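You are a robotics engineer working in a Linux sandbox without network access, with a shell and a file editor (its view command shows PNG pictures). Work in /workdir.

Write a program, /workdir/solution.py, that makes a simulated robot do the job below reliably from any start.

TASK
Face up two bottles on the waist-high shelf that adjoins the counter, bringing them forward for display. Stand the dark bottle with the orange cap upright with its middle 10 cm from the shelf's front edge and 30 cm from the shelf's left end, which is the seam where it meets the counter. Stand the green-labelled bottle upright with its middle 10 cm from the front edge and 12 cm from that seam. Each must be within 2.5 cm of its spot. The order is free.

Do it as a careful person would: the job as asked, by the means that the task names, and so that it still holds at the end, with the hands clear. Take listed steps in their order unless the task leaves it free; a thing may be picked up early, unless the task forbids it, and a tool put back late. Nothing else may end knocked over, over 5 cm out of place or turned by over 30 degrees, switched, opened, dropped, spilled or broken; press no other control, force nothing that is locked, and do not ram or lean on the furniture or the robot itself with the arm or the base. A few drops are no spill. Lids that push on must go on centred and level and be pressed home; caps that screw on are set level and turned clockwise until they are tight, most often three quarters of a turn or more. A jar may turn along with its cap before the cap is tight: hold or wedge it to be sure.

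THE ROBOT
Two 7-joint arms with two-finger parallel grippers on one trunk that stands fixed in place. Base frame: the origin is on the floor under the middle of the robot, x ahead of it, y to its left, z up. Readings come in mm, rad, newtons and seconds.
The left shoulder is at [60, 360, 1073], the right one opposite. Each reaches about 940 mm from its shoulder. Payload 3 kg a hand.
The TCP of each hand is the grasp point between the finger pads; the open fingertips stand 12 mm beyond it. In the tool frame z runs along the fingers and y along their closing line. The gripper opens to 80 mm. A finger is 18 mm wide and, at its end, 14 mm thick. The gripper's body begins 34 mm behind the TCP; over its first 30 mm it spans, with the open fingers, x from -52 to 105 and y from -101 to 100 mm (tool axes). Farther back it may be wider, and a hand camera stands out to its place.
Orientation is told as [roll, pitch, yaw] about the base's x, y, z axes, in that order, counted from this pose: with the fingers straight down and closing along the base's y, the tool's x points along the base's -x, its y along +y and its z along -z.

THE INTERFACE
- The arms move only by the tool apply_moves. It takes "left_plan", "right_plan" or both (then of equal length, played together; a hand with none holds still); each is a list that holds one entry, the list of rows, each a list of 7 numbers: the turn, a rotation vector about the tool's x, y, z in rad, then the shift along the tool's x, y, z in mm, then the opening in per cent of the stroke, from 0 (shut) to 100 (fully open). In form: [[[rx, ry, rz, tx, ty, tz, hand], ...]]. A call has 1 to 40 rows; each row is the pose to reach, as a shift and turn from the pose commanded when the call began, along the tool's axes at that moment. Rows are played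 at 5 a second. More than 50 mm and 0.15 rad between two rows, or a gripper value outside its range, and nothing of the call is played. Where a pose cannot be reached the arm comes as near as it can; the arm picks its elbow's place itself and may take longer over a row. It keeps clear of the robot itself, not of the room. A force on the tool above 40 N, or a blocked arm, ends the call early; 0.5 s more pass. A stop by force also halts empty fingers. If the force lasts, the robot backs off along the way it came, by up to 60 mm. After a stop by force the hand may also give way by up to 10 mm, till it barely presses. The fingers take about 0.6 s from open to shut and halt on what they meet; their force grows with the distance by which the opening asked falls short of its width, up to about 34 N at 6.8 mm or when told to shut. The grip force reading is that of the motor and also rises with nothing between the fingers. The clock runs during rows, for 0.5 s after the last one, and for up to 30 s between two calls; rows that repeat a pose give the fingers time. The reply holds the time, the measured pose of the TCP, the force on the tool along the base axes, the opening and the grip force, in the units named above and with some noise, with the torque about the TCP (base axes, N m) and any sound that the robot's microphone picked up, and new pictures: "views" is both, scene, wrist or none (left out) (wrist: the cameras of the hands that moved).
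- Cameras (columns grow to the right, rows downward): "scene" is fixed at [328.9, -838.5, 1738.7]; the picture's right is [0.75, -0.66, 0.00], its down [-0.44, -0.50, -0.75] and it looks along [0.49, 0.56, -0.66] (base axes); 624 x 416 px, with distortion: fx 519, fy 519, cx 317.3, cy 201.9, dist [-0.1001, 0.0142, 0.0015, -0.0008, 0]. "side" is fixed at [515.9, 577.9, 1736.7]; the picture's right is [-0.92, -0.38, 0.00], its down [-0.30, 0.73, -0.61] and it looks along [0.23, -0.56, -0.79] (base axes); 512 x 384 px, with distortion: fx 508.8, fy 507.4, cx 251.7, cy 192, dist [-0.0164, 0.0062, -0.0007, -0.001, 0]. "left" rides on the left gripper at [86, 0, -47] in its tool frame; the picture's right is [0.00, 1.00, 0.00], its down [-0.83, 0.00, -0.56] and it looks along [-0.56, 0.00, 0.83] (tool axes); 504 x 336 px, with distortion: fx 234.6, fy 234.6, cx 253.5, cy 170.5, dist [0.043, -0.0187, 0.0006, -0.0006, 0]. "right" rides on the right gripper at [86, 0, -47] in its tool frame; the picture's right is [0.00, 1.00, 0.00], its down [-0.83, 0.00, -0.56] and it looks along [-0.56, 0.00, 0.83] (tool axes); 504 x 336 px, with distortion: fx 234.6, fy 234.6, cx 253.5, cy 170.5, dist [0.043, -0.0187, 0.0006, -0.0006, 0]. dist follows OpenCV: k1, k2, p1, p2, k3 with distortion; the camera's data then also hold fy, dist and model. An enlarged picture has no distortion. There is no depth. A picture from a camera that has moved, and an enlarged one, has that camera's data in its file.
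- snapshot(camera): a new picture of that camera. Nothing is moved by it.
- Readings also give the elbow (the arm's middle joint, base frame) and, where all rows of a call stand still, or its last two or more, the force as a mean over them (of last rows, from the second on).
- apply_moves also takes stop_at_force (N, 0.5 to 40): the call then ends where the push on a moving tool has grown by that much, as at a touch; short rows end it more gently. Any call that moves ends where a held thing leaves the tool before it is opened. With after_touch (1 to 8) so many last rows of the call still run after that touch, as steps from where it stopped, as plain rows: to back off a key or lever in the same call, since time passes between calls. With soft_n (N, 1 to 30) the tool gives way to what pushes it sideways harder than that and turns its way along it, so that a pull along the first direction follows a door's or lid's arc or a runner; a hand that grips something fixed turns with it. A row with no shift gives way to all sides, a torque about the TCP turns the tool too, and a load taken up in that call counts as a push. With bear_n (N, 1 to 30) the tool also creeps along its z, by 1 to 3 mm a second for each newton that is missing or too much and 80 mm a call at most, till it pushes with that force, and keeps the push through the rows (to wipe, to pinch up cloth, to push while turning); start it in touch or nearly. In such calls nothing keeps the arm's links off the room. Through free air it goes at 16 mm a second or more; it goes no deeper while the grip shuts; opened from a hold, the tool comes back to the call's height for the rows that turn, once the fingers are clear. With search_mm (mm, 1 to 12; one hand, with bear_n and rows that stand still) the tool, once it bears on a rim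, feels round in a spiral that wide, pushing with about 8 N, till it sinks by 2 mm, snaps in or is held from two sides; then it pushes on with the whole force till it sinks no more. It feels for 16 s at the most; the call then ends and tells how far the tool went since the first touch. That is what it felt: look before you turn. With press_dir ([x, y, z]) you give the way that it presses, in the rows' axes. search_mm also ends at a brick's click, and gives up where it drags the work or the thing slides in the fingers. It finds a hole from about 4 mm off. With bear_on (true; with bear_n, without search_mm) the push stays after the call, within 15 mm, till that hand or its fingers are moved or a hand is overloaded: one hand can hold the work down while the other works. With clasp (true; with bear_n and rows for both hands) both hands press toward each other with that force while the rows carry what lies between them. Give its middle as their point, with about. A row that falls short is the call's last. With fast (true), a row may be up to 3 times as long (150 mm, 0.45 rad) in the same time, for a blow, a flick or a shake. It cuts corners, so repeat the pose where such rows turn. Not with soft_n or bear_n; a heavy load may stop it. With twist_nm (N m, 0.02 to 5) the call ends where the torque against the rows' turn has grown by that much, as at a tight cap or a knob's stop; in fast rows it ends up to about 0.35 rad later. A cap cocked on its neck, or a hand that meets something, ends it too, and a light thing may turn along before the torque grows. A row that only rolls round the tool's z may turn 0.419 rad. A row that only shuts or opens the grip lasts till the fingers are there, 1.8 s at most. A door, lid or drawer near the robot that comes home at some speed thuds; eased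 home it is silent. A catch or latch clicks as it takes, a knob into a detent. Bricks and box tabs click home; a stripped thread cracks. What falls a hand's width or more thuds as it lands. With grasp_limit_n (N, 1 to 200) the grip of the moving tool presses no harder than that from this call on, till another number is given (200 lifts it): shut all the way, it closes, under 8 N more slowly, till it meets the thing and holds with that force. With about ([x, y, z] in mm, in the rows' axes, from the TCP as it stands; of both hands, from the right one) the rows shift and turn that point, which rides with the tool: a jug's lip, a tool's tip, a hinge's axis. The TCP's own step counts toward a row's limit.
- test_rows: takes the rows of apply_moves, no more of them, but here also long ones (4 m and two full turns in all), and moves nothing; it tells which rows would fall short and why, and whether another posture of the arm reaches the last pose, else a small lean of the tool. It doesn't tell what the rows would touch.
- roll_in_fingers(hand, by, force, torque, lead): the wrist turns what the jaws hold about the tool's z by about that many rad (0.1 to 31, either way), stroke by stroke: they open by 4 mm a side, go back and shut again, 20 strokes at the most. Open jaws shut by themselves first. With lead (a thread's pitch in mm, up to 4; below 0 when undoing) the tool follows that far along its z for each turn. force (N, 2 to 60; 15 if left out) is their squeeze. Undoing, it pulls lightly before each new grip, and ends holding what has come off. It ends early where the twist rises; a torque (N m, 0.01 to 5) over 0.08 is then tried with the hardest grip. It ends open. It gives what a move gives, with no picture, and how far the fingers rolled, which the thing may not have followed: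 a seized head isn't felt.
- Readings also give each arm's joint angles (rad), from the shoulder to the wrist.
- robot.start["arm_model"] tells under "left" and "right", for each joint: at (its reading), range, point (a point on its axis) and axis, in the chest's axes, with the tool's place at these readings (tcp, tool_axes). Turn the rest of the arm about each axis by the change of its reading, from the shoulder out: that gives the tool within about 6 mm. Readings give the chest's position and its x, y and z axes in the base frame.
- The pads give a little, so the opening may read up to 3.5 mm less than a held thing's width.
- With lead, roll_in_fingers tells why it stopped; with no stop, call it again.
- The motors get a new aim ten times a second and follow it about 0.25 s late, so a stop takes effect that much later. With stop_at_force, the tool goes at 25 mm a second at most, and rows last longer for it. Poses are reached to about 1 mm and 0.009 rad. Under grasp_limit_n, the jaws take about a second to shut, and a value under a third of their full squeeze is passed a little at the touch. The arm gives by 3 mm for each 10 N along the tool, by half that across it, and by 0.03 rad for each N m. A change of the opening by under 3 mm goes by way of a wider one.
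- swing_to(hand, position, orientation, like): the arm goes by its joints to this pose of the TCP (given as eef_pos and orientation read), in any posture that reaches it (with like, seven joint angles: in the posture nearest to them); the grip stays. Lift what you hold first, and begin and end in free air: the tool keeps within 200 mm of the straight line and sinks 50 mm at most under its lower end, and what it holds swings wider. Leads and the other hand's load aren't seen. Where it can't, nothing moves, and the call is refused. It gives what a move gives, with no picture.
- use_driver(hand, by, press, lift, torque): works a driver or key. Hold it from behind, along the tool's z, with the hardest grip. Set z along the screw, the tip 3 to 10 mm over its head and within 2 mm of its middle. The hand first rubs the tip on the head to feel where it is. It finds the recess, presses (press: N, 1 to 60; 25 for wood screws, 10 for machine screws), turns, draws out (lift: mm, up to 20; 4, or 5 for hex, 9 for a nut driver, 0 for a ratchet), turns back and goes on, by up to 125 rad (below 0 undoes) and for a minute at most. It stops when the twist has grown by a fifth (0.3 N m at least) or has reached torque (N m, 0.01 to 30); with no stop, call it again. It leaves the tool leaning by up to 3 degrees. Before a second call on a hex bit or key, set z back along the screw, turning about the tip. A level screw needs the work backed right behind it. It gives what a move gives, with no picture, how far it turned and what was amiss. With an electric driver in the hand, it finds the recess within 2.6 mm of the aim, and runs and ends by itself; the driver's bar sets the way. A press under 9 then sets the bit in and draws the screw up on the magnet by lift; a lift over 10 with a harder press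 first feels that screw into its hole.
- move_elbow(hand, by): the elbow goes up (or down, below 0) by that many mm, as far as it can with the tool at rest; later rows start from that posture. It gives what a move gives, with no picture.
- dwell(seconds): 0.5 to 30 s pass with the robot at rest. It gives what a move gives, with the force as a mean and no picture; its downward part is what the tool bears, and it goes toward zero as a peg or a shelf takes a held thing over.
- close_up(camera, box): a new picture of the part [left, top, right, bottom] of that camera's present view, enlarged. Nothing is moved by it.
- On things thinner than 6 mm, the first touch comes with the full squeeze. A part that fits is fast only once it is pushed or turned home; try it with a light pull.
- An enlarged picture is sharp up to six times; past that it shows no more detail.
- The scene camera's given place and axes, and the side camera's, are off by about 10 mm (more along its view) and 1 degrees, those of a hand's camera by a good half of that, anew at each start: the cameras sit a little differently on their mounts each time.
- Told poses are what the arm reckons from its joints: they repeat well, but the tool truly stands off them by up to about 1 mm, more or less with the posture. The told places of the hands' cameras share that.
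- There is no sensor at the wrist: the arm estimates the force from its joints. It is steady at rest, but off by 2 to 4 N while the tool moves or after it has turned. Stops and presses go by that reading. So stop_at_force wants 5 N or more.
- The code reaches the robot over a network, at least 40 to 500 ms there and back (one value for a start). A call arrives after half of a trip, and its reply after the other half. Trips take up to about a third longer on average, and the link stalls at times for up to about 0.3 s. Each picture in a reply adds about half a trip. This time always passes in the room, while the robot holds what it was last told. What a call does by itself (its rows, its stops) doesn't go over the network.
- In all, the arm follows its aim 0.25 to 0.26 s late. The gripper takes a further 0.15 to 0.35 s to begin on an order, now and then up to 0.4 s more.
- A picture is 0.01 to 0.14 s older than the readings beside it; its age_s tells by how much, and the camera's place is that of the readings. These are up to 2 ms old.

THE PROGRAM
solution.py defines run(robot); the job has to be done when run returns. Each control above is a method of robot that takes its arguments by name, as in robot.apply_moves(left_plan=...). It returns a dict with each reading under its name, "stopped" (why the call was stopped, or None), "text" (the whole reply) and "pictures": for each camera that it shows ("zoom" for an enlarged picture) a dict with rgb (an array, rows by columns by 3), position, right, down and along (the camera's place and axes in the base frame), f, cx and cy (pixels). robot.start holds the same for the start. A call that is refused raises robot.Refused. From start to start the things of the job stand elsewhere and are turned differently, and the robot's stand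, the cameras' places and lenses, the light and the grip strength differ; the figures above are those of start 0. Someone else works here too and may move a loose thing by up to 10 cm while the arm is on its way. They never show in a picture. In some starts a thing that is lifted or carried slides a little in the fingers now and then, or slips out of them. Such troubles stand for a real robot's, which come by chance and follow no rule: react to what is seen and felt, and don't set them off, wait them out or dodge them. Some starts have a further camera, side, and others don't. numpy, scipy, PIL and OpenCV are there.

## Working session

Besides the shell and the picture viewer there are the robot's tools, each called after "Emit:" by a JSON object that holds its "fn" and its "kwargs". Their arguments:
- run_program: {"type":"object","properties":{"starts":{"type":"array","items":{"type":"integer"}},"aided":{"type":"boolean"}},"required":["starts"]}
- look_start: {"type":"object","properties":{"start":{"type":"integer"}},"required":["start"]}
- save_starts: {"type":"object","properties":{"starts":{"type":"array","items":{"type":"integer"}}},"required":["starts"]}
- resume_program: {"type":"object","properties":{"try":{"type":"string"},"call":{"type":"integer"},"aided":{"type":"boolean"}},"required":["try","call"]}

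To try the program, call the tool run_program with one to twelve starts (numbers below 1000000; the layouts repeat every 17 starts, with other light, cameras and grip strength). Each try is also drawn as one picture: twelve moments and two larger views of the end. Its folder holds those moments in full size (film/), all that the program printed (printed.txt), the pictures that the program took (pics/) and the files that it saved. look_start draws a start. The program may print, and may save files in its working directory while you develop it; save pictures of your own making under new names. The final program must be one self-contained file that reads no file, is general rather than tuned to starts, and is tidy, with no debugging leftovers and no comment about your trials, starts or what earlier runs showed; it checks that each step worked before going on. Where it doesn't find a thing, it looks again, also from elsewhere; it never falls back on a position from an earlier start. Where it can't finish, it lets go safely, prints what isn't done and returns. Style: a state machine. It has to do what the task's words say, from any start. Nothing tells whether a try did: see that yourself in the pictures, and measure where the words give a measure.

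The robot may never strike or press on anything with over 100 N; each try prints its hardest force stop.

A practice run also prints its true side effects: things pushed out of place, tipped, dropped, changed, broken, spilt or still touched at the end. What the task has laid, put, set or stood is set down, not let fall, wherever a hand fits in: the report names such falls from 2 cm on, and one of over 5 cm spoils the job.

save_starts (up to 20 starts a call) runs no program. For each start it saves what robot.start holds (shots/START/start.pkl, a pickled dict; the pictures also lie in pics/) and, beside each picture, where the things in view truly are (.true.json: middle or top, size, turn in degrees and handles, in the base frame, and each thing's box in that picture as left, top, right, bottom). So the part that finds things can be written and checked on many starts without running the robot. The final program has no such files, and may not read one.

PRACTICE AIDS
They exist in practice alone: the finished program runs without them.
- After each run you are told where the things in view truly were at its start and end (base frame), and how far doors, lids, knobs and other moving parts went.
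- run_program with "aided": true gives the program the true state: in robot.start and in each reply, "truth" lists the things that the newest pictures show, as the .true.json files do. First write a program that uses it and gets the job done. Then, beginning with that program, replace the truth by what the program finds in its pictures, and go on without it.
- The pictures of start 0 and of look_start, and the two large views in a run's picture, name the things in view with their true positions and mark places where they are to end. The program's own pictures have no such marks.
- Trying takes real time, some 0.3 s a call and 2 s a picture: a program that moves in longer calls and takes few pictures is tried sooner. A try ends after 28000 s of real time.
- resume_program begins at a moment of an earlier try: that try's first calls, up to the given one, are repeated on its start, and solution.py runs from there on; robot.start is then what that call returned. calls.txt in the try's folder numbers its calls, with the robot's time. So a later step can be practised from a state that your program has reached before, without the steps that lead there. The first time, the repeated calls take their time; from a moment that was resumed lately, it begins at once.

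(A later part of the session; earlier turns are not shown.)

View /workdir/pics/m_scene0.png

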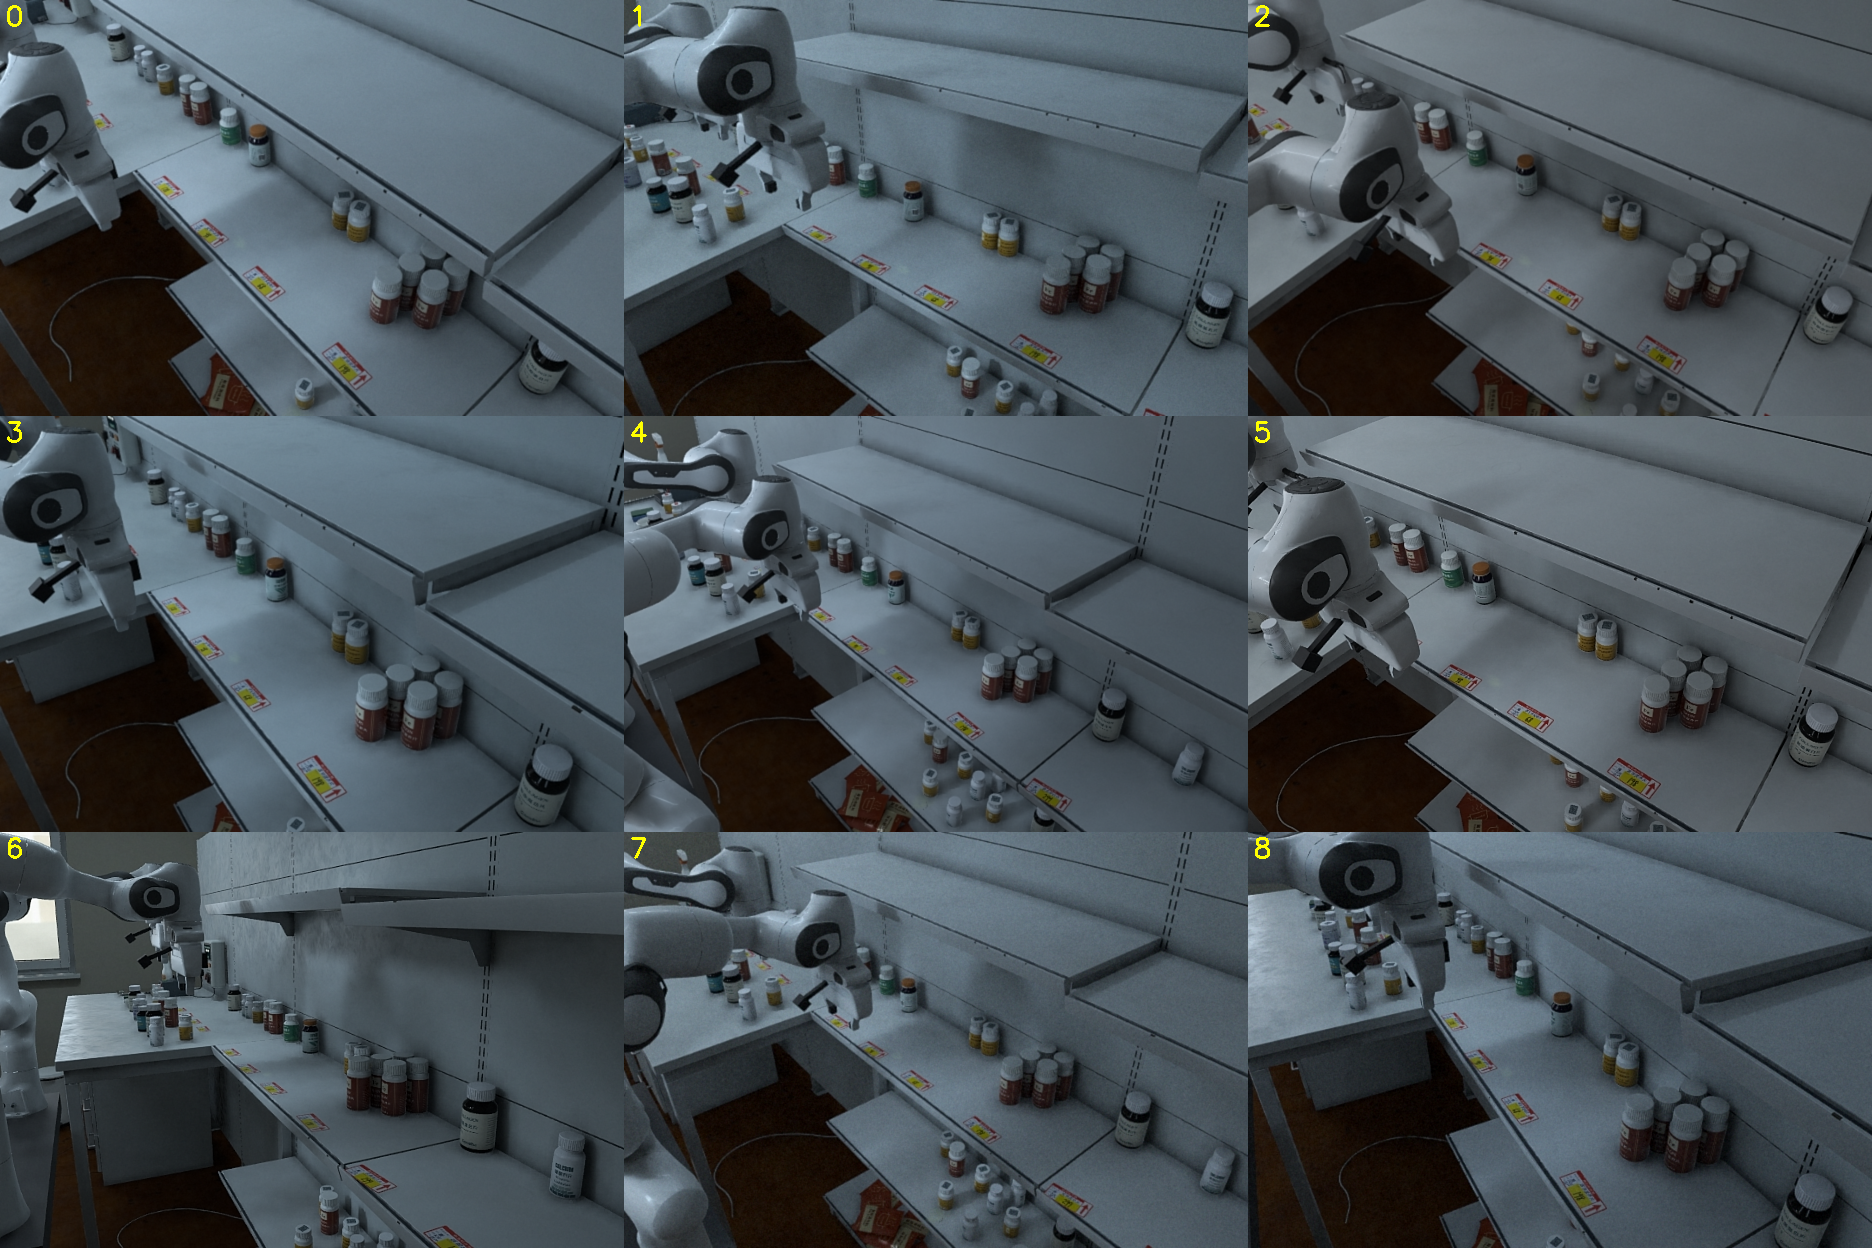

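View /workdir/pics/m_left1.png

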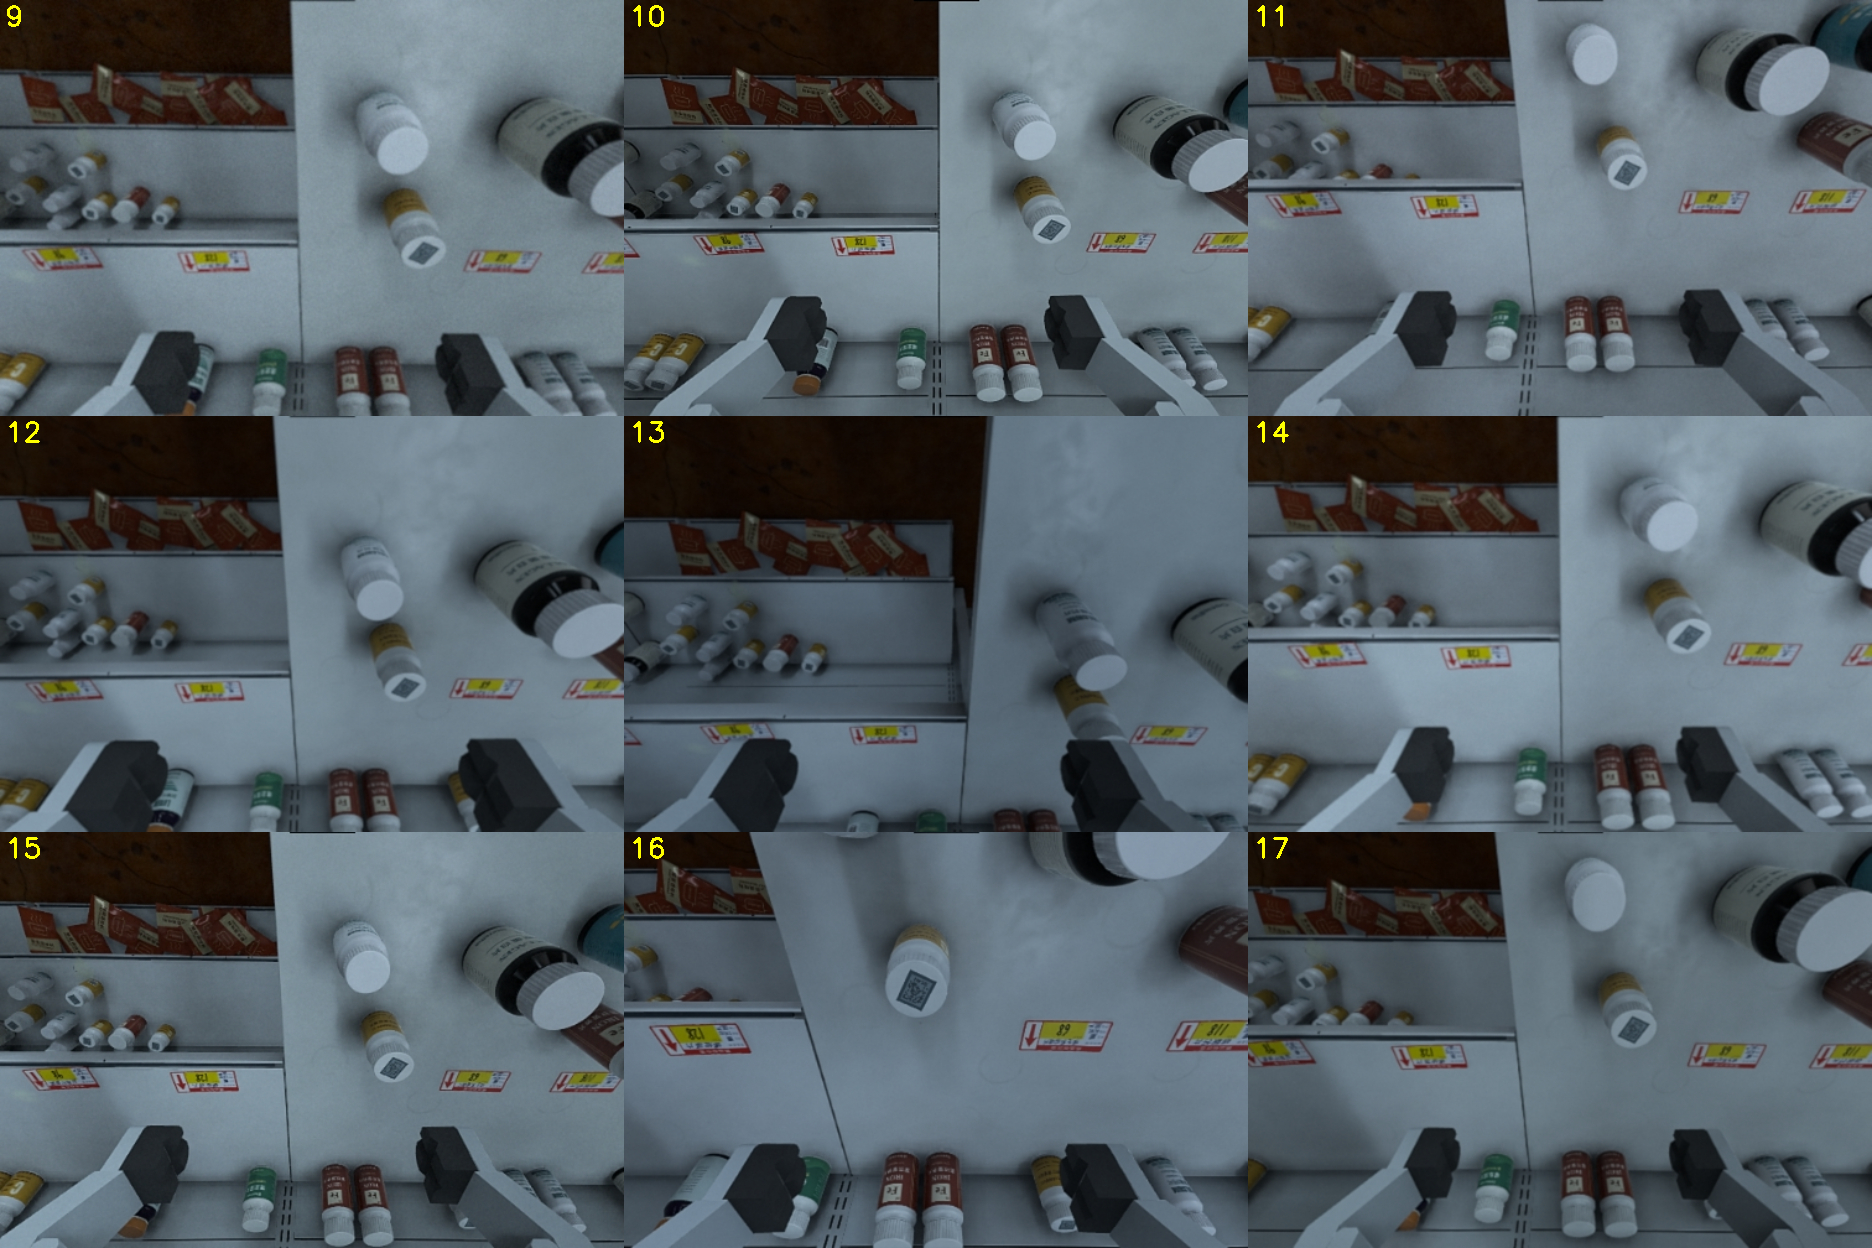

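Emit:
{"fn": "look_start", "kwargs": {"start": 13}}

```text
time_s: 0.0
left_eef_pos: [473.5, 295.8, 1149.5]
left_orientation: [0.0, 0.0, 0.0]
left_wrist_force: [0.0, 0.0, 0.0]
left_moment: [0.0, 0.0, 0.0]
left_grip_width: 80.0
left_grasp_force: 0.1
left_joint angles: [0.059, -0.443, 0.082, 2.32, 0.037, 1.265, 0.122]
left_elbow: [-2.0, 357.3, 1394.0]
right_eef_pos: [565.6, -121.4, 1182.9]
right_orientation: [-0.001, 0.0, 0.0]
right_wrist_force: [0.0, 0.0, 0.0]
right_moment: [0.0, 0.0, 0.0]
right_grip_width: 80.0
right_grasp_force: 0.1
right_joint angles: [0.337, -0.014, 0.103, 1.796, 0.002, 1.358, 0.44]
right_elbow: [131.0, -325.8, 1389.9]
chest position: [-0.0, 0.2, 1072.9]
chest axes: [[1.0, 0.0, 0.0], [0.0, 1.0, 0.0], [0.0, 0.0, 1.0]]
pictures: runs/002_start13/pics/000_scene.png, runs/002_start13/pics/000_right.png, runs/002_start13/pics/000_left.png, runs/002_start13/pics/000_side.png
```

View /workdir/runs/002_start13/pics/000_scene.png

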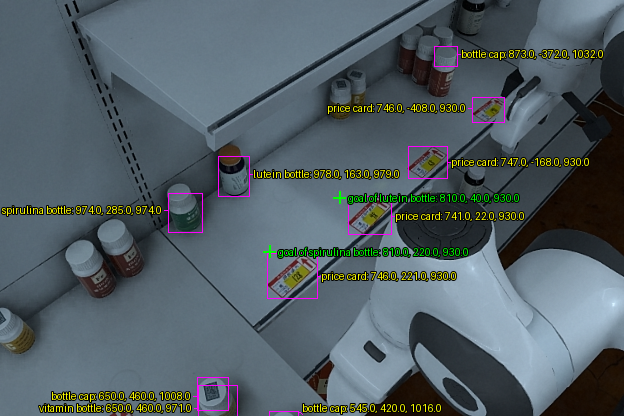

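```bash
cd /workdir; python3 - <<'E'
import cv2,numpy as np
ims=[]
for i in [6,9,10,13]:
  for cam in ['scene','side']:
    im=cv2.imread(f'/workdir/shots/{i}/pics/000_{cam}.png')
    im=cv2.resize(im,(624,416))
    im=(255*(im/255.)**0.7).astype(np.uint8)
    ims.append(im)
ims.append(ims[0]*0)
cv2.imwrite(f'/workdir/pics/t.png',np.vstack([np.hstack(ims[k:k+3]) for k in (0,3,6)]))
E
```

```text
(no output)
```

View /workdir/pics/t.png

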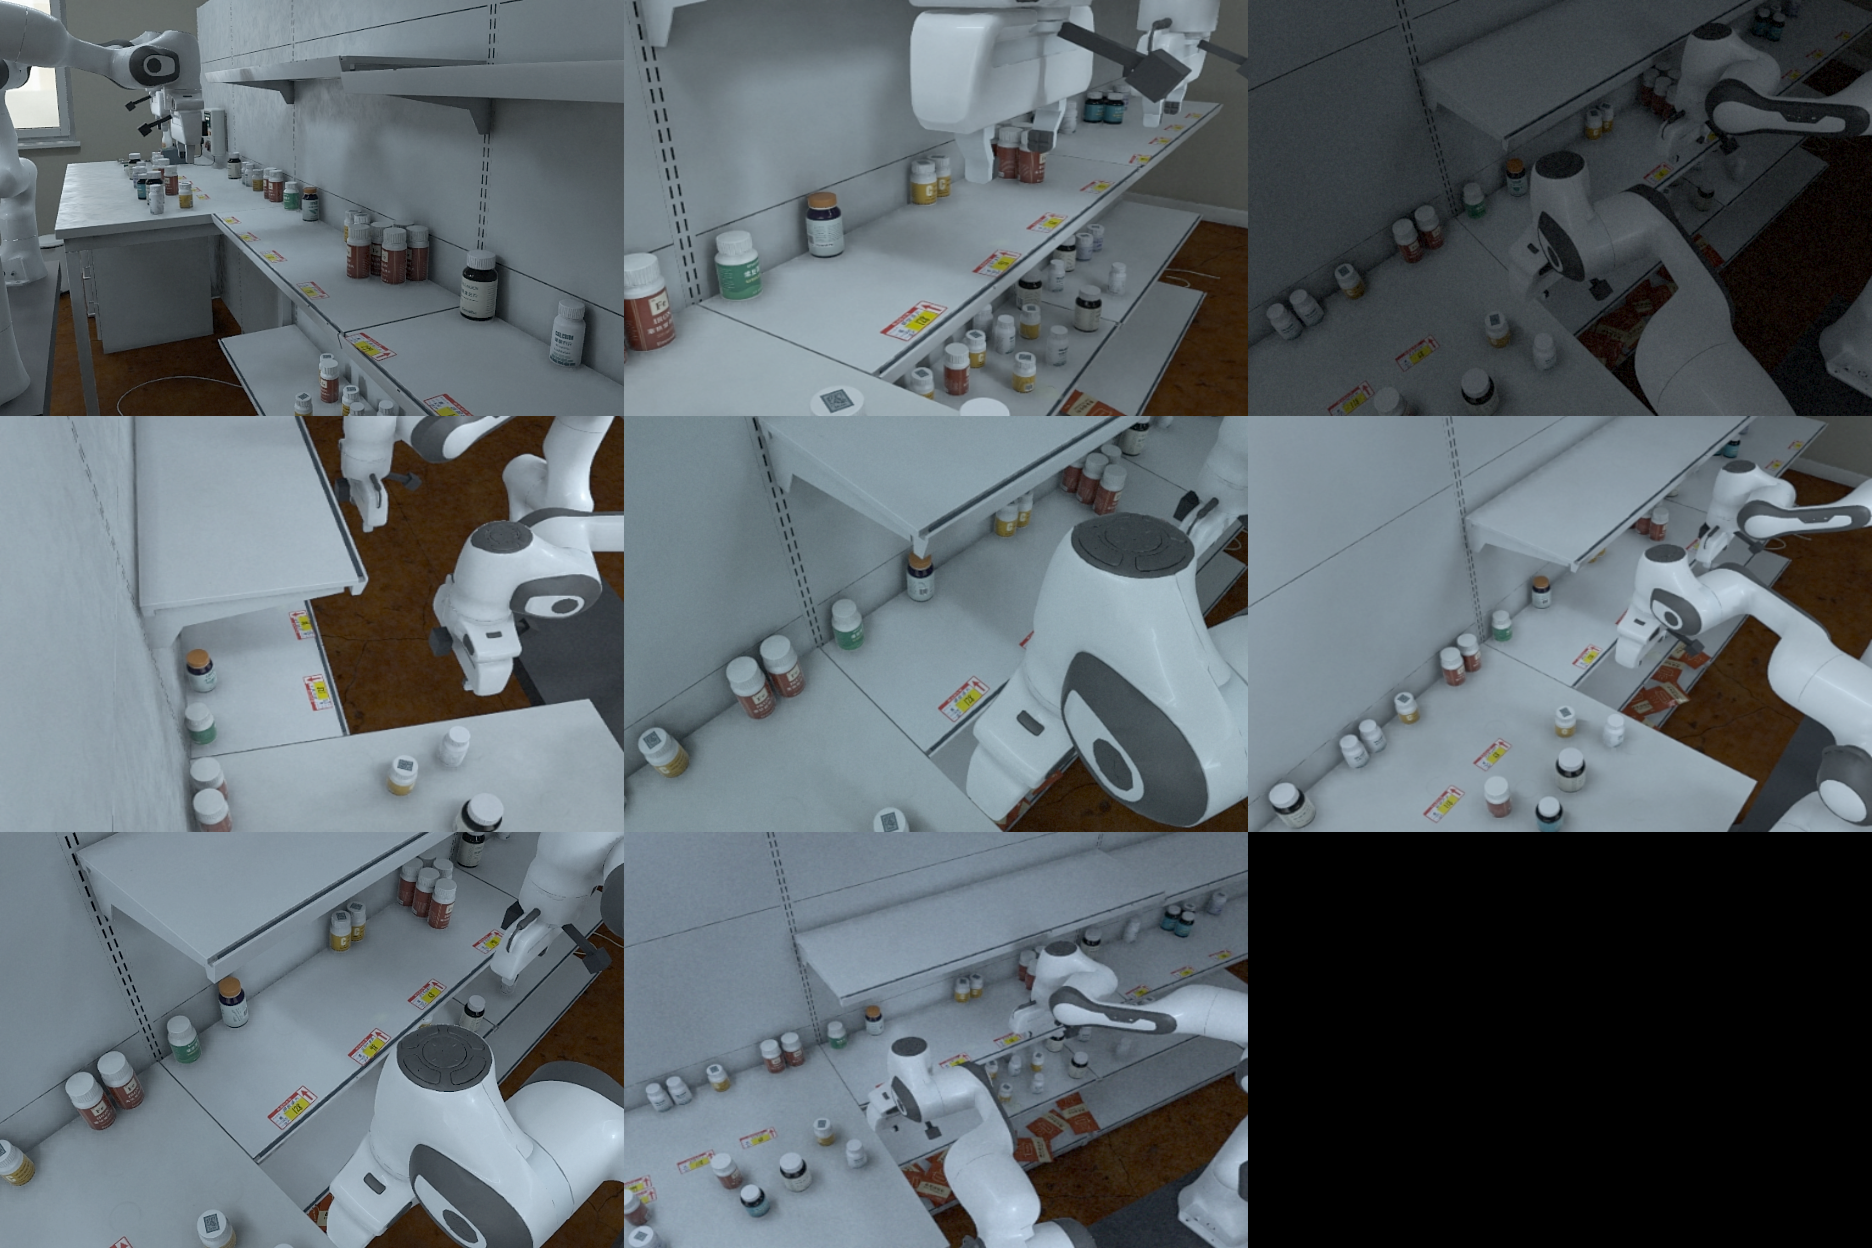

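```bash
cd /workdir; mkdir -p dev; cat > dev/common.py <<'E'
import pickle,json,glob,numpy as np,cv2
def load(i): return pickle.load(open(f'/workdir/shots/{i}/start.pkl','rb'))
def things(i):
    out={}
    for f in glob.glob(f'/workdir/shots/{i}/pics/*.true.json'):
        for x in json.load(open(f))['things']:
            out[(x['name'],tuple(x.get('centre',x.get('top'))))]=x
    return list(out.values())
def corner(i):
    t=[x for x in things(i%17) if x['name']=='left bay main shelf'][0]['top']
    return np.array([t[0]-150,t[1]+472,930.])
def ray(p,u,v):
    K=np.array([[p['f'],0,p['cx']],[0,p.get('fy',p['f']),p['cy']],[0,0,1]])
    x=cv2.undistortPoints(np.array([[[u,v]]],float),K,np.array(p.get('dist',[0]*5),float))[0,0]
    d=x[0]*np.array(p['right'])+x[1]*np.array(p['down'])+np.array(p['along'])
    return np.array(p['position'],float),d/np.linalg.norm(d)
def tri(rays):
    A=sum(np.eye(3)-np.outer(d,d) for o,d in rays); b=sum((np.eye(3)-np.outer(d,d))@o for o,d in rays)
    return np.linalg.solve(A,b)
E
cd dev; python3 - <<'E'
from common import *
seen={}
for i in range(20):
    c=corner(i)
    for x in things(i):
        p=np.array(x.get('centre',x.get('top')))-c
        seen.setdefault((x['name'],tuple(p.tolist()),tuple(x['size'])),[]).append(i)
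for k in sorted(seen,key=lambda k:k[1][1]): print(k,len(seen[k]), seen[k] if k[0].startswith('lut') else '')
for i in range(17):
    r=[]
    for x in things(i):
        if x['name'][:3] in('lut','spi'):
            p=np.array(x['centre']); p[2]=1000
            r.append((x['name'][:3],[round(np.linalg.norm(p-[60,s*360,1073])) for s in(1,-1)]))
    print(i,corner(i),r)
def R(i,cam,u,v):
    p=load(i)['pictures'][cam]
    if cam=='side': u*=512/624; v*=384/416
    o,d=ray(p,u,v); return o-corner(i),d
print('upper front-left top',tri([R(13,'scene',210,135),R(10,'scene',917-624,537-416),R(9,'side',366,579-416),R(9,'scene',1503-1248,140)]))
print('upper front-left bottom',tri([R(13,'scene',213,149),R(10,'scene',920-624,556-416),R(9,'side',359,594-416),R(9,'scene',1504-1248,151)]))
print('back seam',tri([R(13,'scene',162,229),R(10,'scene',820-624,648-416),R(6,'side',697-624,305)]))
print('red1 cap top',tri([R(13,'scene',113,1061-832),R(10,'scene',777-624,648-416),R(6,'side',640-624,262),R(9,'side',206,770-416)]))
print('red2 cap top',tri([R(13,'scene',80,1082-832),R(10,'scene',743-624,669-416),R(9,'side',209,802-416)]))
print('spir cap top',tri([R(13,'scene',179,1023-832),R(10,'scene',845-624,608-416),R(6,'side',734-624,236),R(9,'side',198,711-416)]))
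print('bracket',tri([R(13,'scene',110,920-832),R(10,'scene',787-624,492-416),R(6,'side',660-624,46)]))
E
```

```text
('price card', (36.0, -748.0, 0.0), (91.0, 39.0, 0.0)) 3 
('bottle cap', (162.0, -712.0, 102.0), (46.0, 46.0, 21.0)) 3 
('bottle cap', (163.0, -712.0, 102.0), (46.0, 46.0, 21.0)) 3 
('iron bottle', (163.0, -712.0, 55.0), (52.0, 52.0, 109.0)) 1 
('bottle cap', (271.0, -533.0, 78.0), (41.0, 41.0, 16.0)) 2 
('price card', (37.0, -508.0, 0.0), (91.0, 39.0, 0.0)) 18 
('bottle cap', (271.0, -485.0, 78.0), (41.0, 41.0, 16.0)) 2 
('left bay main shelf', (150.0, -472.0, 0.0), (880.0, 250.0)) 20 
('price card', (30.0, -318.0, 0.0), (91.0, 39.0, 0.0)) 12 
('price card', (31.0, -318.0, 0.0), (91.0, 39.0, 0.0)) 8 
('lutein bottle', (250.0, -291.0, 49.0), (51.0, 51.0, 97.0)) 1 [8]
('lutein bottle', (265.0, -258.0, 49.0), (51.0, 51.0, 97.0)) 1 [11]
('lutein bottle', (251.0, -248.0, 49.0), (51.0, 51.0, 97.0)) 2 [1, 18]
('lutein bottle', (259.0, -248.0, 49.0), (51.0, 51.0, 97.0)) 1 [15]
('lutein bottle', (253.0, -239.0, 49.0), (51.0, 51.0, 97.0)) 2 [2, 19]
('lutein bottle', (262.0, -227.0, 49.0), (51.0, 51.0, 97.0)) 1 [10]
('lutein bottle', (260.0, -227.0, 49.0), (51.0, 51.0, 97.0)) 1 [14]
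('lutein bottle', (263.0, -220.0, 49.0), (51.0, 51.0, 97.0)) 1 [3]
('lutein bottle', (253.0, -217.0, 49.0), (51.0, 51.0, 97.0)) 1 [12]
('lutein bottle', (264.0, -216.0, 49.0), (51.0, 51.0, 97.0)) 1 [6]
('lutein bottle', (262.0, -204.0, 49.0), (51.0, 51.0, 97.0)) 1 [4]
('lutein bottle', (249.0, -194.0, 49.0), (51.0, 51.0, 97.0)) 1 [7]
('lutein bottle', (258.0, -191.0, 49.0), (51.0, 51.0, 97.0)) 1 [16]
('lutein bottle', (252.0, -183.0, 49.0), (51.0, 51.0, 97.0)) 1 [9]
('lutein bottle', (268.0, -180.0, 49.0), (51.0, 51.0, 97.0)) 2 [0, 17]
('lutein bottle', (268.0, -177.0, 49.0), (51.0, 51.0, 97.0)) 1 [13]
('lutein bottle', (263.0, -171.0, 49.0), (51.0, 51.0, 97.0)) 1 [5]
('price card', (36.0, -119.0, 0.0), (91.0, 39.0, 0.0)) 18 
('spirulina bottle', (264.0, -55.0, 44.0), (52.0, 52.0, 88.0)) 20 
('bottle cap', (264.0, -55.0, 83.0), (41.0, 41.0, 18.0)) 1 
('bottle cap', (-165.0, 80.0, 86.0), (36.0, 36.0, 17.0)) 20 
('calcium bottle', (-165.0, 80.0, 46.0), (45.0, 45.0, 91.0)) 20 
('bottle cap', (258.0, 80.0, 102.0), (46.0, 46.0, 21.0)) 5 
('bottle cap', (-60.0, 120.0, 78.0), (41.0, 41.0, 16.0)) 20 
('vitamin bottle', (-60.0, 120.0, 41.0), (47.0, 47.0, 82.0)) 20 
('bottle cap', (258.0, 140.0, 102.0), (46.0, 46.0, 21.0)) 3 
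('bottle cap', (-150.0, 230.0, 106.0), (49.0, 49.0, 21.0)) 20 
('collagen bottle', (-150.0, 230.0, 57.0), (62.0, 62.0, 113.0)) 20 
('price card', (32.0, 270.0, 0.0), (91.0, 39.0, 0.0)) 16 
('fish oil bottle', (-175.0, 340.0, 45.0), (55.0, 55.0, 90.0)) 15 
('bottle cap', (-175.0, 340.0, 87.0), (40.0, 40.0, 14.0)) 10 
('bottle cap', (-70.0, 370.0, 102.0), (46.0, 46.0, 21.0)) 12 
('iron bottle', (-70.0, 370.0, 55.0), (52.0, 52.0, 109.0)) 8 
0 [660. 240. 930.] [('lut', [921, 967]), ('spi', [885, 1024])]
1 [660. 140. 930.] [('lut', [974, 891]), ('spi', [910, 975])]
2 [660. 140. 930.] [('lut', [971, 895]), ('spi', [910, 975])]
3 [660. 290. 930.] [('lut', [913, 967]), ('spi', [876, 1052])]
4 [660. 290. 930.] [('lut', [907, 973]), ('spi', [876, 1052])]
5 [660. 190. 930.] [('lut', [931, 945]), ('spi', [896, 998])]
6 [660. 190. 930.] [('lut', [949, 929]), ('spi', [896, 998])]
7 [660. 240. 930.] [('lut', [908, 944]), ('spi', [885, 1024])]
8 [660. 240. 930.] [('lut', [947, 907]), ('spi', [885, 1024])]
9 [660. 190. 930.] [('lut', [925, 931]), ('spi', [896, 998])]
10 [660. 190. 930.] [('lut', [952, 923]), ('spi', [896, 998])]
11 [660. 190. 930.] [('lut', [968, 916]), ('spi', [896, 998])]
12 [660. 240. 930.] [('lut', [920, 938]), ('spi', [885, 1024])]
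13 [710. 340. 930.] [('lut', [942, 1059]), ('spi', [920, 1121])]
14 [660. 290. 930.] [('lut', [913, 961]), ('spi', [876, 1052])]
15 [660. 190. 930.] [('lut', [958, 913]), ('spi', [896, 998])]
16 [660. 190. 930.] [('lut', [934, 933]), ('spi', [896, 998])]
upper front-left top [  9.13055513  -4.24131218 445.99749438]
upper front-left bottom [ 16.04356431  -8.71706217 414.37460463]
back seam [277.29857562   2.27783402   9.44787174]
red1 cap top [262.10736363  79.66481045 103.89287565]
red2 cap top [269.78202512 144.50624891  96.30445497]
spir cap top [266.47225398 -52.04592711  87.79826708]
bracket [262.36868347  -2.88713987 352.84706777]
```

```bash
cd /workdir; cat > dev/probe_lib.py <<'E'
import numpy as np, pickle
from scipy.spatial.transform import Rotation as Rot
R0=np.diag([-1.,1,-1])
def att(yaw,dip,roll=0):
    return Rot.from_euler('xyz',[0,np.radians(dip-90),np.radians(yaw)]).as_matrix()@R0@Rot.from_euler('z',roll,degrees=True).as_matrix()
class A:
    def __init__(s,robot): s.r=robot; s.last=robot.start; s.log=[('start',robot.start)]
    def pose(s,h): return np.array(s.last[h+'_eef_pos']),Rot.from_euler('xyz',s.last[h+'_orientation']).as_matrix()@R0
    def rows(s,h,p,R,grip,step=30,n=None):
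        p0,Ra=s.pose(h); d=Ra.T@(np.array(p)-p0); w=Rot.from_matrix(Ra.T@R).as_rotvec()
        n=n or int(max(1,np.ceil(np.linalg.norm(d)/step),np.ceil(np.linalg.norm(w)/0.12)))
        return [[*map(float,w*k/n),*map(float,d*k/n),grip] for k in range(1,n+1)]
    def go(s,h,p,R,grip=100,step=30,tag='',**kw):
        r=s.r.apply_moves(**{h+'_plan':[s.rows(h,p,R,grip,step)]},**kw); s.last=r; s.log.append((tag,r))
        print(tag,h,np.round(p),'->',r[h+'_eef_pos'],r[h+'_orientation'],'q',r[h+'_joint angles'],'F',r[h+'_wrist_force'],'w',r[h+'_grip_width'],r['stopped'],r['time_s'])
        return r
    def keep(s,tag,r): s.log.append((tag,r)); return r
    def save(s): pickle.dump(s.log,open('log.pkl','wb'))
E
cat dev/probe_lib.py > solution.py; cat >> solution.py <<'E'
def run(robot):
    a=A(robot)
    r=a.go('left',[520,150,1130],att(0,75),views='wrist',tag='survey')
    print(r['text']); print(list(r))
    r=a.keep('z',robot.close_up(camera='left',box=[126,130,378,298])); print(r['text'],list(r)); print({k:(v if k!='rgb' else v.shape) for k,v in r['pictures']['zoom'].items()})
    a.go('right',[500,-300,1150],att(0,75),views='wrist',tag='rpark')
    a.go('left',[720,130,1080],att(-19,50),views='wrist',tag='mid')
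    for dip in (30,35,40,45,50,60):
      for dist in (925,935,940,945):
        d=np.sqrt(dist**2-50**2); p=[60+d*np.cos(np.radians(19)),360-d*np.sin(np.radians(19)),1023]
        r=robot.test_rows(left_plan=[a.rows('left',p,att(-19,dip),100,n=8)]); print(dip,dist,{k:v for k,v in r.items() if k!='pictures'})
    a.go('left',[840,90,1040],att(-19,42),views='both',tag='pre')
    a.go('left',[880,77,1030],att(-19,42),views='wrist',tag='pre2')
    a.go('left',[830,190,1040],att(-5,45),views='wrist',tag='preS')
    a.go('left',[500,150,1130],att(0,90),tag='back')
    a.go('right',[480,-120,1260],att(90,40),tag='see',views='wrist')
    a.keep('z',robot.close_up(camera='right',box=[126,86,378,254]))
    a.go('left',[500,150,1130],att(90,90),tag='back')
    a.keep('z',robot.close_up(camera='right',box=[126,86,378,254]))
    a.go('left',[500,150,1230],att(-90,10),tag='back')
    a.keep('z',robot.close_up(camera='right',box=[126,66,378,234]))
    a.save()
E
```

```text
(no output)
```

Emit:
{"fn": "run_program", "kwargs": {"starts": [0], "aided": true}}

```text
start 0: the program ran to its end; ended at 40 s after 38 calls; force stops 0; side effects: none; picture: runs/003_start0/film.png
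truly, at the start (base frame, mm): lutein bottle middle [928.0, 60.0, 979.0], turned -178.0 degrees; left bay main shelf top [810.0, -232.0, 930.0], turned -90.0 degrees; spirulina bottle middle [924.0, 185.0, 974.0], turned -75.0 degrees; bottle cap middle [495.0, 320.0, 1016.0], turned -90.0 degrees; bottle cap middle [600.0, 360.0, 1008.0], turned -110.0 degrees; bottle cap middle [510.0, 470.0, 1036.0], turned -80.0 degrees; calcium bottle middle [495.0, 320.0, 976.0], turned -90.0 degrees; vitamin bottle middle [600.0, 360.0, 971.0], turned -110.0 degrees; collagen bottle middle [510.0, 470.0, 987.0], turned -80.0 degrees; bottle cap middle [590.0, 610.0, 1032.0], turned -50.0 degrees; fish oil bottle middle [485.0, 580.0, 975.0], turned -70.0 degrees; price card middle [690.0, -78.0, 930.0], turned -86.0 degrees; price card middle [692.0, 510.0, 930.0], turned -92.0 degrees; iron bottle middle [590.0, 610.0, 985.0], turned -50.0 degrees; price card middle [697.0, -268.0, 930.0], turned -89.0 degrees; price card middle [696.0, 121.0, 930.0], turned -88.0 degrees
truly, at the end (base frame, mm): lutein bottle middle [928.0, 60.0, 979.0], turned -178.0 degrees; left bay main shelf top [810.0, -232.0, 930.0], turned -90.0 degrees; spirulina bottle middle [924.0, 185.0, 974.0], turned -75.0 degrees; bottle cap middle [495.0, 320.0, 1016.0], turned -90.0 degrees; calcium bottle middle [495.0, 320.0, 976.0], turned -90.0 degrees; bottle cap middle [600.0, 360.0, 1008.0], turned -110.0 degrees; vitamin bottle middle [600.0, 360.0, 971.0], turned -110.0 degrees; price card middle [696.0, 121.0, 930.0], turned -88.0 degrees; bottle cap middle [510.0, 470.0, 1036.0], turned -80.0 degrees; price card middle [690.0, -78.0, 930.0], turned -86.0 degrees; collagen bottle middle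 [510.0, 470.0, 987.0], turned -80.0 degrees; price card middle [697.0, -268.0, 930.0], turned -89.0 degrees
86.0, 'tilt': 0, 'foot_top_z': [930.0, 930.0]}, {'name': 'bottle cap', 'centre': [600.0, 360.0, 1008.0], 'size': [41.0, 41.0, 16.0], 'yaw': -110.0, 'tilt': 0, 'foot_top_z': [1000.0, 1016.0]}, {'name': 'bottle cap', 'centre': [918.0, 320.0, 1032.0], 'size': [46.0, 46.0, 21.0], 'yaw': -77.0, 'tilt': 0, 'foot_top_z': [1022.0, 1043.0]}, {'name': 'vitamin bottle', 'centre': [600.0, 360.0, 971.0], 'size': [47.0, 47.0, 82.0], 'yaw': -110.0, 'tilt': 0, 'foot_top_z': [930.0, 1012.0]}, {'name': 'iron bottle', 'centre': [918.0, 320.0, 985.0], 'size': [52.0, 52.0, 109.0], 'yaw': -77.0, 'tilt': 0, 'foot_top_z': [930.0, 1039.0]}, {'name': 'price card', 'centre': [697.0, -268.0, 930.0], 'size': [91.0, 39.0, 0.0], 'yaw': -89.0, 'tilt': 0, 'foot_top_z': [930.0, 930.0]}, {'name': 'calcium bottle', 'centre': [495.0, 320.0, 976.0], 'size': [45.0, 45.0, 91.0], 'yaw': -90.0, 'tilt': 0, 'foot_top_z': [930.0, 1021.0]}, {'name': 'bottle cap', 'centre': [918.0, 380.0, 1032.0], 'size': [46.0, 46.0, 21.0], 'yaw': -84.0, 'tilt': 0, 'foot_top_z': [1022.0, 1043.0]}, {'name': 'iron bottle', 'centre': [918.0, 380.0, 985.0], 'size': [52.0, 52.0, 109.0], 'yaw': -84.0, 'tilt': 0, 'foot_top_z': [930.0, 1039.0]}, {'name': 'price card', 'centre': [696.0, -508.0, 930.0], 'size': [91.0, 39.0, 0.0], 'yaw': -92.0, 'tilt': 0, 'foot_top_z': [930.0, 930.0]}]}
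pre left [ 840   90 1040] -> [840.0, 90.5, 1039.0] [-0.003, -0.836, -0.326] q [0.202, 0.651, 0.129, 1.557, -0.312, 0.108, 0.239] F [-1.1, -2.9, 0.8] w 79.9 None 16.4
pre2 left [ 880   77 1030] -> [880.5, 76.7, 1031.2] [0.001, -0.844, -0.339] q [0.204, 0.812, 0.155, 1.309, -0.297, 0.19, 0.19] F [-0.2, -1.2, 0.5] w 79.9 None 18.0
preS left [ 830  190 1040] -> [830.7, 189.5, 1040.0] [-0.002, -0.784, -0.082] q [0.284, 0.534, -0.103, 1.709, -0.323, 0.131, 0.438] F [0.3, -0.7, 0.5] w 79.9 None 20.7
back left [ 500  150 1130] -> [499.8, 150.9, 1129.7] [0.002, 0.0, -0.001] q [0.356, -0.222, 0.082, 2.164, 0.017, 1.199, 0.428] F [0.0, -0.7, 0.5] w 79.9 None 24.8
see right [ 480 -120 1260] -> [480.2, -120.8, 1260.8] [-0.007, -0.872, 1.573] q [1.124, -0.583, -0.679, 2.246, 0.494, 0.986, -1.312] F [2.2, -1.4, 0.5] w 79.9 None 28.4
back left [ 500  150 1130] -> [500.2, 150.0, 1129.7] [-0.002, 0.004, 1.571] q [0.199, -0.227, 0.227, 2.164, 0.058, 1.197, 1.97] F [0.7, 3.1, -2.3] w 79.9 None 32.6
back left [ 500  150 1230] -> [500.0, 150.8, 1229.5] [-0.009, -1.395, -1.565] q [1.744, -1.543, -1.21, 2.452, -0.349, 0.613, -0.911] F [-1.5, -3.9, 1.9] w 79.9 None 39.2
```

```bash
cd /workdir/runs/003_start0; ls . pics; sed "s/'truth'.*//" printed.txt | cut -c1-420 | head -60; python3 - <<'E'
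import cv2,numpy as np,glob
fs=sorted(glob.glob('pics/*.png'))[4:]
print(fs)
ims=[]
for f in fs:
    im=cv2.imread(f); print(im.shape,end='')
    im=cv2.resize(im,(630,420)); im=(255*(im/255.)**0.7).astype(np.uint8)
    cv2.putText(im,f[5:],(5,25),0,0.7,(0,255,255),2); ims.append(im)
while len(ims)%3: ims.append(ims[0]*0)
cv2.imwrite('/workdir/pics/t.png',np.vstack([np.hstack(ims[k:k+3]) for k in range(0,len(ims),3)]))
E
```

```text
.:
calls.txt
film
film.png
log.pkl
pics
printed.txt
solution.py

pics:
000_left.json
000_left.png
000_right.json
000_right.png
000_scene.json
000_scene.png
000_side.json
000_side.png
001_left.json
001_left.png
002_zoom.json
002_zoom.png
003_right.json
003_right.png
004_left.json
004_left.png
031_left.json
031_left.png
031_scene.json
031_scene.png
032_left.json
032_left.png
033_left.json
033_left.png
036_right.json
036_right.png
037_zoom.json
037_zoom.png
040_zoom.json
040_zoom.png
043_zoom.json
043_zoom.png
survey left [ 520  150 1130] -> [520.2, 150.1, 1130.2] [0.002, -0.262, 0.0] q [0.133, -0.302, 0.305, 2.3, -0.028, 0.894, 0.45] F [0.8, -1.1, 0.3] w 79.9 None 2.1
time_s: 2.1
left_eef_pos: [520.2, 150.1, 1130.2]
left_orientation: [0.002, -0.262, 0.0]
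left_wrist_force: [0.8, -1.1, 0.3]
left_moment: [0.05, 0.18, 0.13]
left_grip_width: 79.9
left_grasp_force: 0.0
left_joint angles: [0.133, -0.302, 0.305, 2.3, -0.028, 0.894, 0.45]
left_elbow: [38.1, 338.0, 1398.1]
right_eef_pos: [471.6, -113.5, 1156.7]
right_orientation: [0.0, 0.002, -0.002]
right_wrist_force: [-0.1, -0.1, -0.2]
right_moment: [-0.07, 0.07, -0.07]
right_grip_width: 79.9
right_grasp_force: 0.1
right_joint angles: [0.386, -0.257, 0.14, 2.128, 0.037, 1.269, 0.51]
right_elbow: [55.0, -349.9, 1398.9]
left joints allow a turn about the tool's z of: [4.189, -2.269]
chest position: [-0.0, 0.5, 1073.1]
chest axes: [[1.0, 0.0, 0.0001], [0.0, 1.0, -0.0002], [-0.0001, 0.0002, 1.0]]
['stopped', 'text', 'time_s', 'left_eef_pos', 'left_orientation', 'left_wrist_force', 'left_moment', 'left_grip_width', 'left_grasp_force', 'left_joint angles', 'left_elbow', 'right_eef_pos', 'right_orientation', 'right_wrist_force', 'right_moment', 'right_grip_width', 'right_grasp_force', 'right_joint angles', 'right_elbow', "left joints allow a turn about the tool's z of", 'chest position', 'chest axes', 
1.99 times; it has an f, cx and cy of its own ['stopped', 'text', '1.99 times; it has an f, cx and cy of its own', 
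{'position': array([ 425.4,  150.5, 1153. ]), 'right': array([ 1.7e-03,  1.0e+00, -5.0e-04]), 'down': array([ 0.6527, -0.0008,  0.7577]), 'along': array([ 0.7577, -0.0016, -0.6527]), 'f': 467.4, 'cx': 254.5, 'cy': 80.6, 'age_s': 0.078, 'rgb': (332, 504, 3)}
rpark right [ 500 -300 1150] -> [500.2, -299.9, 1149.6] [0.0, -0.258, 0.004] q [0.232, -0.508, -0.075, 2.445, -0.094, 0.949, 0.202] F [-0.6, -0.1, -0.6] w 79.9 None 4.9
mid left [ 720  130 1080] -> [719.0, 129.0, 1080.4] [0.003, -0.693, -0.333] q [0.07, 0.229, 0.26, 2.035, -0.213, 0.195, 0.164] F [-0.1, -1.8, 1.5] w 79.9 None 7.2
30 925 {'stopped': None, 'text': 'every row is in reach', 'every row is in reach': '', 
30 935 {'stopped': None, 'text': 'every row is in reach', 'every row is in reach': '', 
30 940 {'stopped': None, 'text': 'every row is in reach', 'every row is in reach': '', 
30 945 {'stopped': None, 'text': 'every row is in reach', 'every row is in reach': '', 
35 925 {'stopped': None, 'text': 'every row is in reach', 'every row is in reach': '', 
35 935 {'stopped': None, 'text': 'every row is in reach', 'every row is in reach': '', 
35 940 {'stopped': None, 'text': 'every row is in reach', 'every row is in reach': '', 
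35 945 {'stopped': None, 'text': 'left hand would fall short: row 8 (row 8: the arm is stretched; short by 5.0 mm and 0.0 rad; no clear posture reaches the last pose from here)', 'left hand would fall short': 'row 8 (row 8: the arm is stretched; short by 5.0 mm and 0.0 rad; no clear posture reaches the last pose from here)', 
40 925 {'stopped': None, 'text': 'every row is in reach', 'every row is in reach': '', 
40 935 {'stopped': None, 'text': 'every row is in reach', 'every row is in reach': '', 
40 940 {'stopped': None, 'text': 'left hand would fall short: row 8 (row 8: the arm is stretched; short by 5.0 mm and 0.0 rad; no clear posture reaches the last pose from here)', 'left hand would fall short': 'row 8 (row 8: the arm is stretched; short by 5.0 mm and 0.0 rad; no clear posture reaches the last pose from here)', 
40 945 {'stopped': None, 'text': 'left hand would fall short: row 8 (row 8: the arm is stretched; short by 11.0 mm and 0.0 rad; no clear posture reaches the last pose from here)', 'left hand would fall short': 'row 8 (row 8: the arm is stretched; short by 11.0 mm and 0.0 rad; no clear posture reaches the last pose from here)', 
45 925 {'stopped': None, 'text': 'every row is in reach', 'every row is in reach': '', 
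45 935 {'stopped': None, 'text': 'left hand would fall short: row 8 (row 8: the arm is stretched; short by 7.0 mm and 0.0 rad; no clear posture reaches the last pose from here)', 'left hand would fall short': 'row 8 (row 8: the arm is stretched; short by 7.0 mm and 0.0 rad; no clear posture reaches the last pose from here)', 
45 940 {'stopped': None, 'text': 'left hand would fall short: row 8 (row 8: the arm is stretched; short by 13.0 mm and 0.0 rad; no clear posture reaches the last pose from here)', 'left hand would fall short': 'row 8 (row 8: the arm is stretched; short by 13.0 mm and 0.0 rad; no clear posture reaches the last pose from here)', 
45 945 {'stopped': None, 'text': 'left hand would fall short: row 8 (row 8: the arm is stretched; short by 18.0 mm and 0.0 rad; no clear posture reaches the last pose from here)', 'left hand would fall short': 'row 8 (row 8: the arm is stretched; short by 18.0 mm and 0.0 rad; no clear posture reaches the last pose from here)', 
50 925 {'stopped': None, 'text': 'left hand would fall short: row 8 (row 8: the arm is stretched; short by 6.0 mm and 0.0 rad; no clear posture reaches the last pose from here)', 'left hand would fall short': 'row 8 (row 8: the arm is stretched; short by 6.0 mm and 0.0 rad; no clear posture reaches the last pose from here)', 
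50 935 {'stopped': None, 'text': 'left hand would fall short: row 8 (row 8: the arm is stretched; short by 17.0 mm and 0.0 rad; no clear posture reaches the last pose from here)', 'left hand would fall short': 'row 8 (row 8: the arm is stretched; short by 17.0 mm and 0.0 rad; no clear posture reaches the last pose from here)', 
50 940 {'stopped': None, 'text': 'left hand would fall short: row 8 (row 8: the arm is stretched; short by 22.0 mm and 0.0 rad; no clear posture reaches the last pose from here)', 'left hand would fall short': 'row 8 (row 8: the arm is stretched; short by 22.0 mm and 0.0 rad; no clear posture reaches the last pose from here)', 
50 945 {'stopped': None, 'text': 'left hand would fall short: row 8 (row 8: the arm is stretched; short by 27.0 mm and 0.0 rad; no clear posture reaches the last pose from here)', 'left hand would fall short': 'row 8 (row 8: the arm is stretched; short by 27.0 mm and 0.0 rad; no clear posture reaches the last pose from here)', 
60 925 {'stopped': None, 'text': 'left hand would fall short: row 8 (row 8: the arm is stretched; short by 28.0 mm and 0.017 rad; no clear posture reaches the last pose from here)', 'left hand would fall short': 'row 8 (row 8: the arm is stretched; short by 28.0 mm and 0.017 rad; no clear posture reaches the last pose from here)', 
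60 935 {'stopped': None, 'text': 'left hand would fall short: row 7, 8 (row 7: the arm is stretched; short by 7.0 mm and 0.0 rad; no clear posture reaches the last pose from here)', 'left hand would fall short': 'row 7, 8 (row 7: the arm is stretched; short by 7.0 mm and 0.0 rad; no clear posture reaches the last pose from here)', 
60 940 {'stopped': None, 'text': 'left hand would fall short: row 7, 8 (row 7: the arm is stretched; short by 12.0 mm and 0.0 rad; no clear posture reaches the last pose from here)', 'left hand would fall short': 'row 7, 8 (row 7: the arm is stretched; short by 12.0 mm and 0.0 rad; no clear posture reaches the last pose from here)', 
60 945 {'stopped': None, 'text': 'left hand would fall short: row 7, 8 (row 7: the arm is stretched; short by 16.0 mm and 0.017 rad; no clear posture reaches the last pose from here)', 'left hand would fall short': 'row 7, 8 (row 7: the arm is stretched; short by 16.0 mm and 0.017 rad; no clear posture reaches the last pose from here)', 
pre left [ 840   90 1040] -> [840.0, 90.5, 1039.0] [-0.003, -0.836, -0.326] q [0.202, 0.651, 0.129, 1.557, -0.312, 0.108, 0.239] F [-1.1, -2.9, 0.8] w 79.9 None 16.4
pre2 left [ 880   77 1030] -> [880.5, 76.7, 1031.2] [0.001, -0.844, -0.339] q [0.204, 0.812, 0.155, 1.309, -0.297, 0.19, 0.19] F [-0.2, -1.2, 0.5] w 79.9 None 18.0
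preS left [ 830  190 1040] -> [830.7, 189.5, 1040.0] [-0.002, -0.784, -0.082] q [0.284, 0.534, -0.103, 1.709, -0.323, 0.131, 0.438] F [0.3, -0.7, 0.5] w 79.9 None 20.7
back left [ 500  150 1130] -> [499.8, 150.9, 1129.7] [0.002, 0.0, -0.001] q [0.356, -0.222, 0.082, 2.164, 0.017, 1.199, 0.428] F [0.0, -0.7, 0.5] w 79.9 None 24.8
see right [ 480 -120 1260] -> [480.2, -120.8, 1260.8] [-0.007, -0.872, 1.573] q [1.124, -0.583, -0.679, 2.246, 0.494, 0.986, -1.312] F [2.2, -1.4, 0.5] w 79.9 None 28.4
back left [ 500  150 1130] -> [500.2, 150.0, 1129.7] [-0.002, 0.004, 1.571] q [0.199, -0.227, 0.227, 2.164, 0.058, 1.197, 1.97] F [0.7, 3.1, -2.3] w 79.9 None 32.6
back left [ 500  150 1230] -> [500.0, 150.8, 1229.5] [-0.009, -1.395, -1.565] q [1.744, -1.543, -1.21, 2.452, -0.349, 0.613, -0.911] F [-1.5, -3.9, 1.9] w 79.9 None 39.2
['pics/001_left.png', 'pics/002_zoom.png', 'pics/003_right.png', 'pics/004_left.png', 'pics/031_left.png', 'pics/031_scene.png', 'pics/032_left.png', 'pics/033_left.png', 'pics/036_right.png', 'pics/037_zoom.png', 'pics/040_zoom.png', 'pics/043_zoom.png']
(336, 504, 3)(332, 504, 3)(336, 504, 3)(336, 504, 3)(336, 504, 3)(416, 624, 3)(336, 504, 3)(336, 504, 3)(336, 504, 3)(332, 504, 3)(332, 504, 3)(332, 504, 3)
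```

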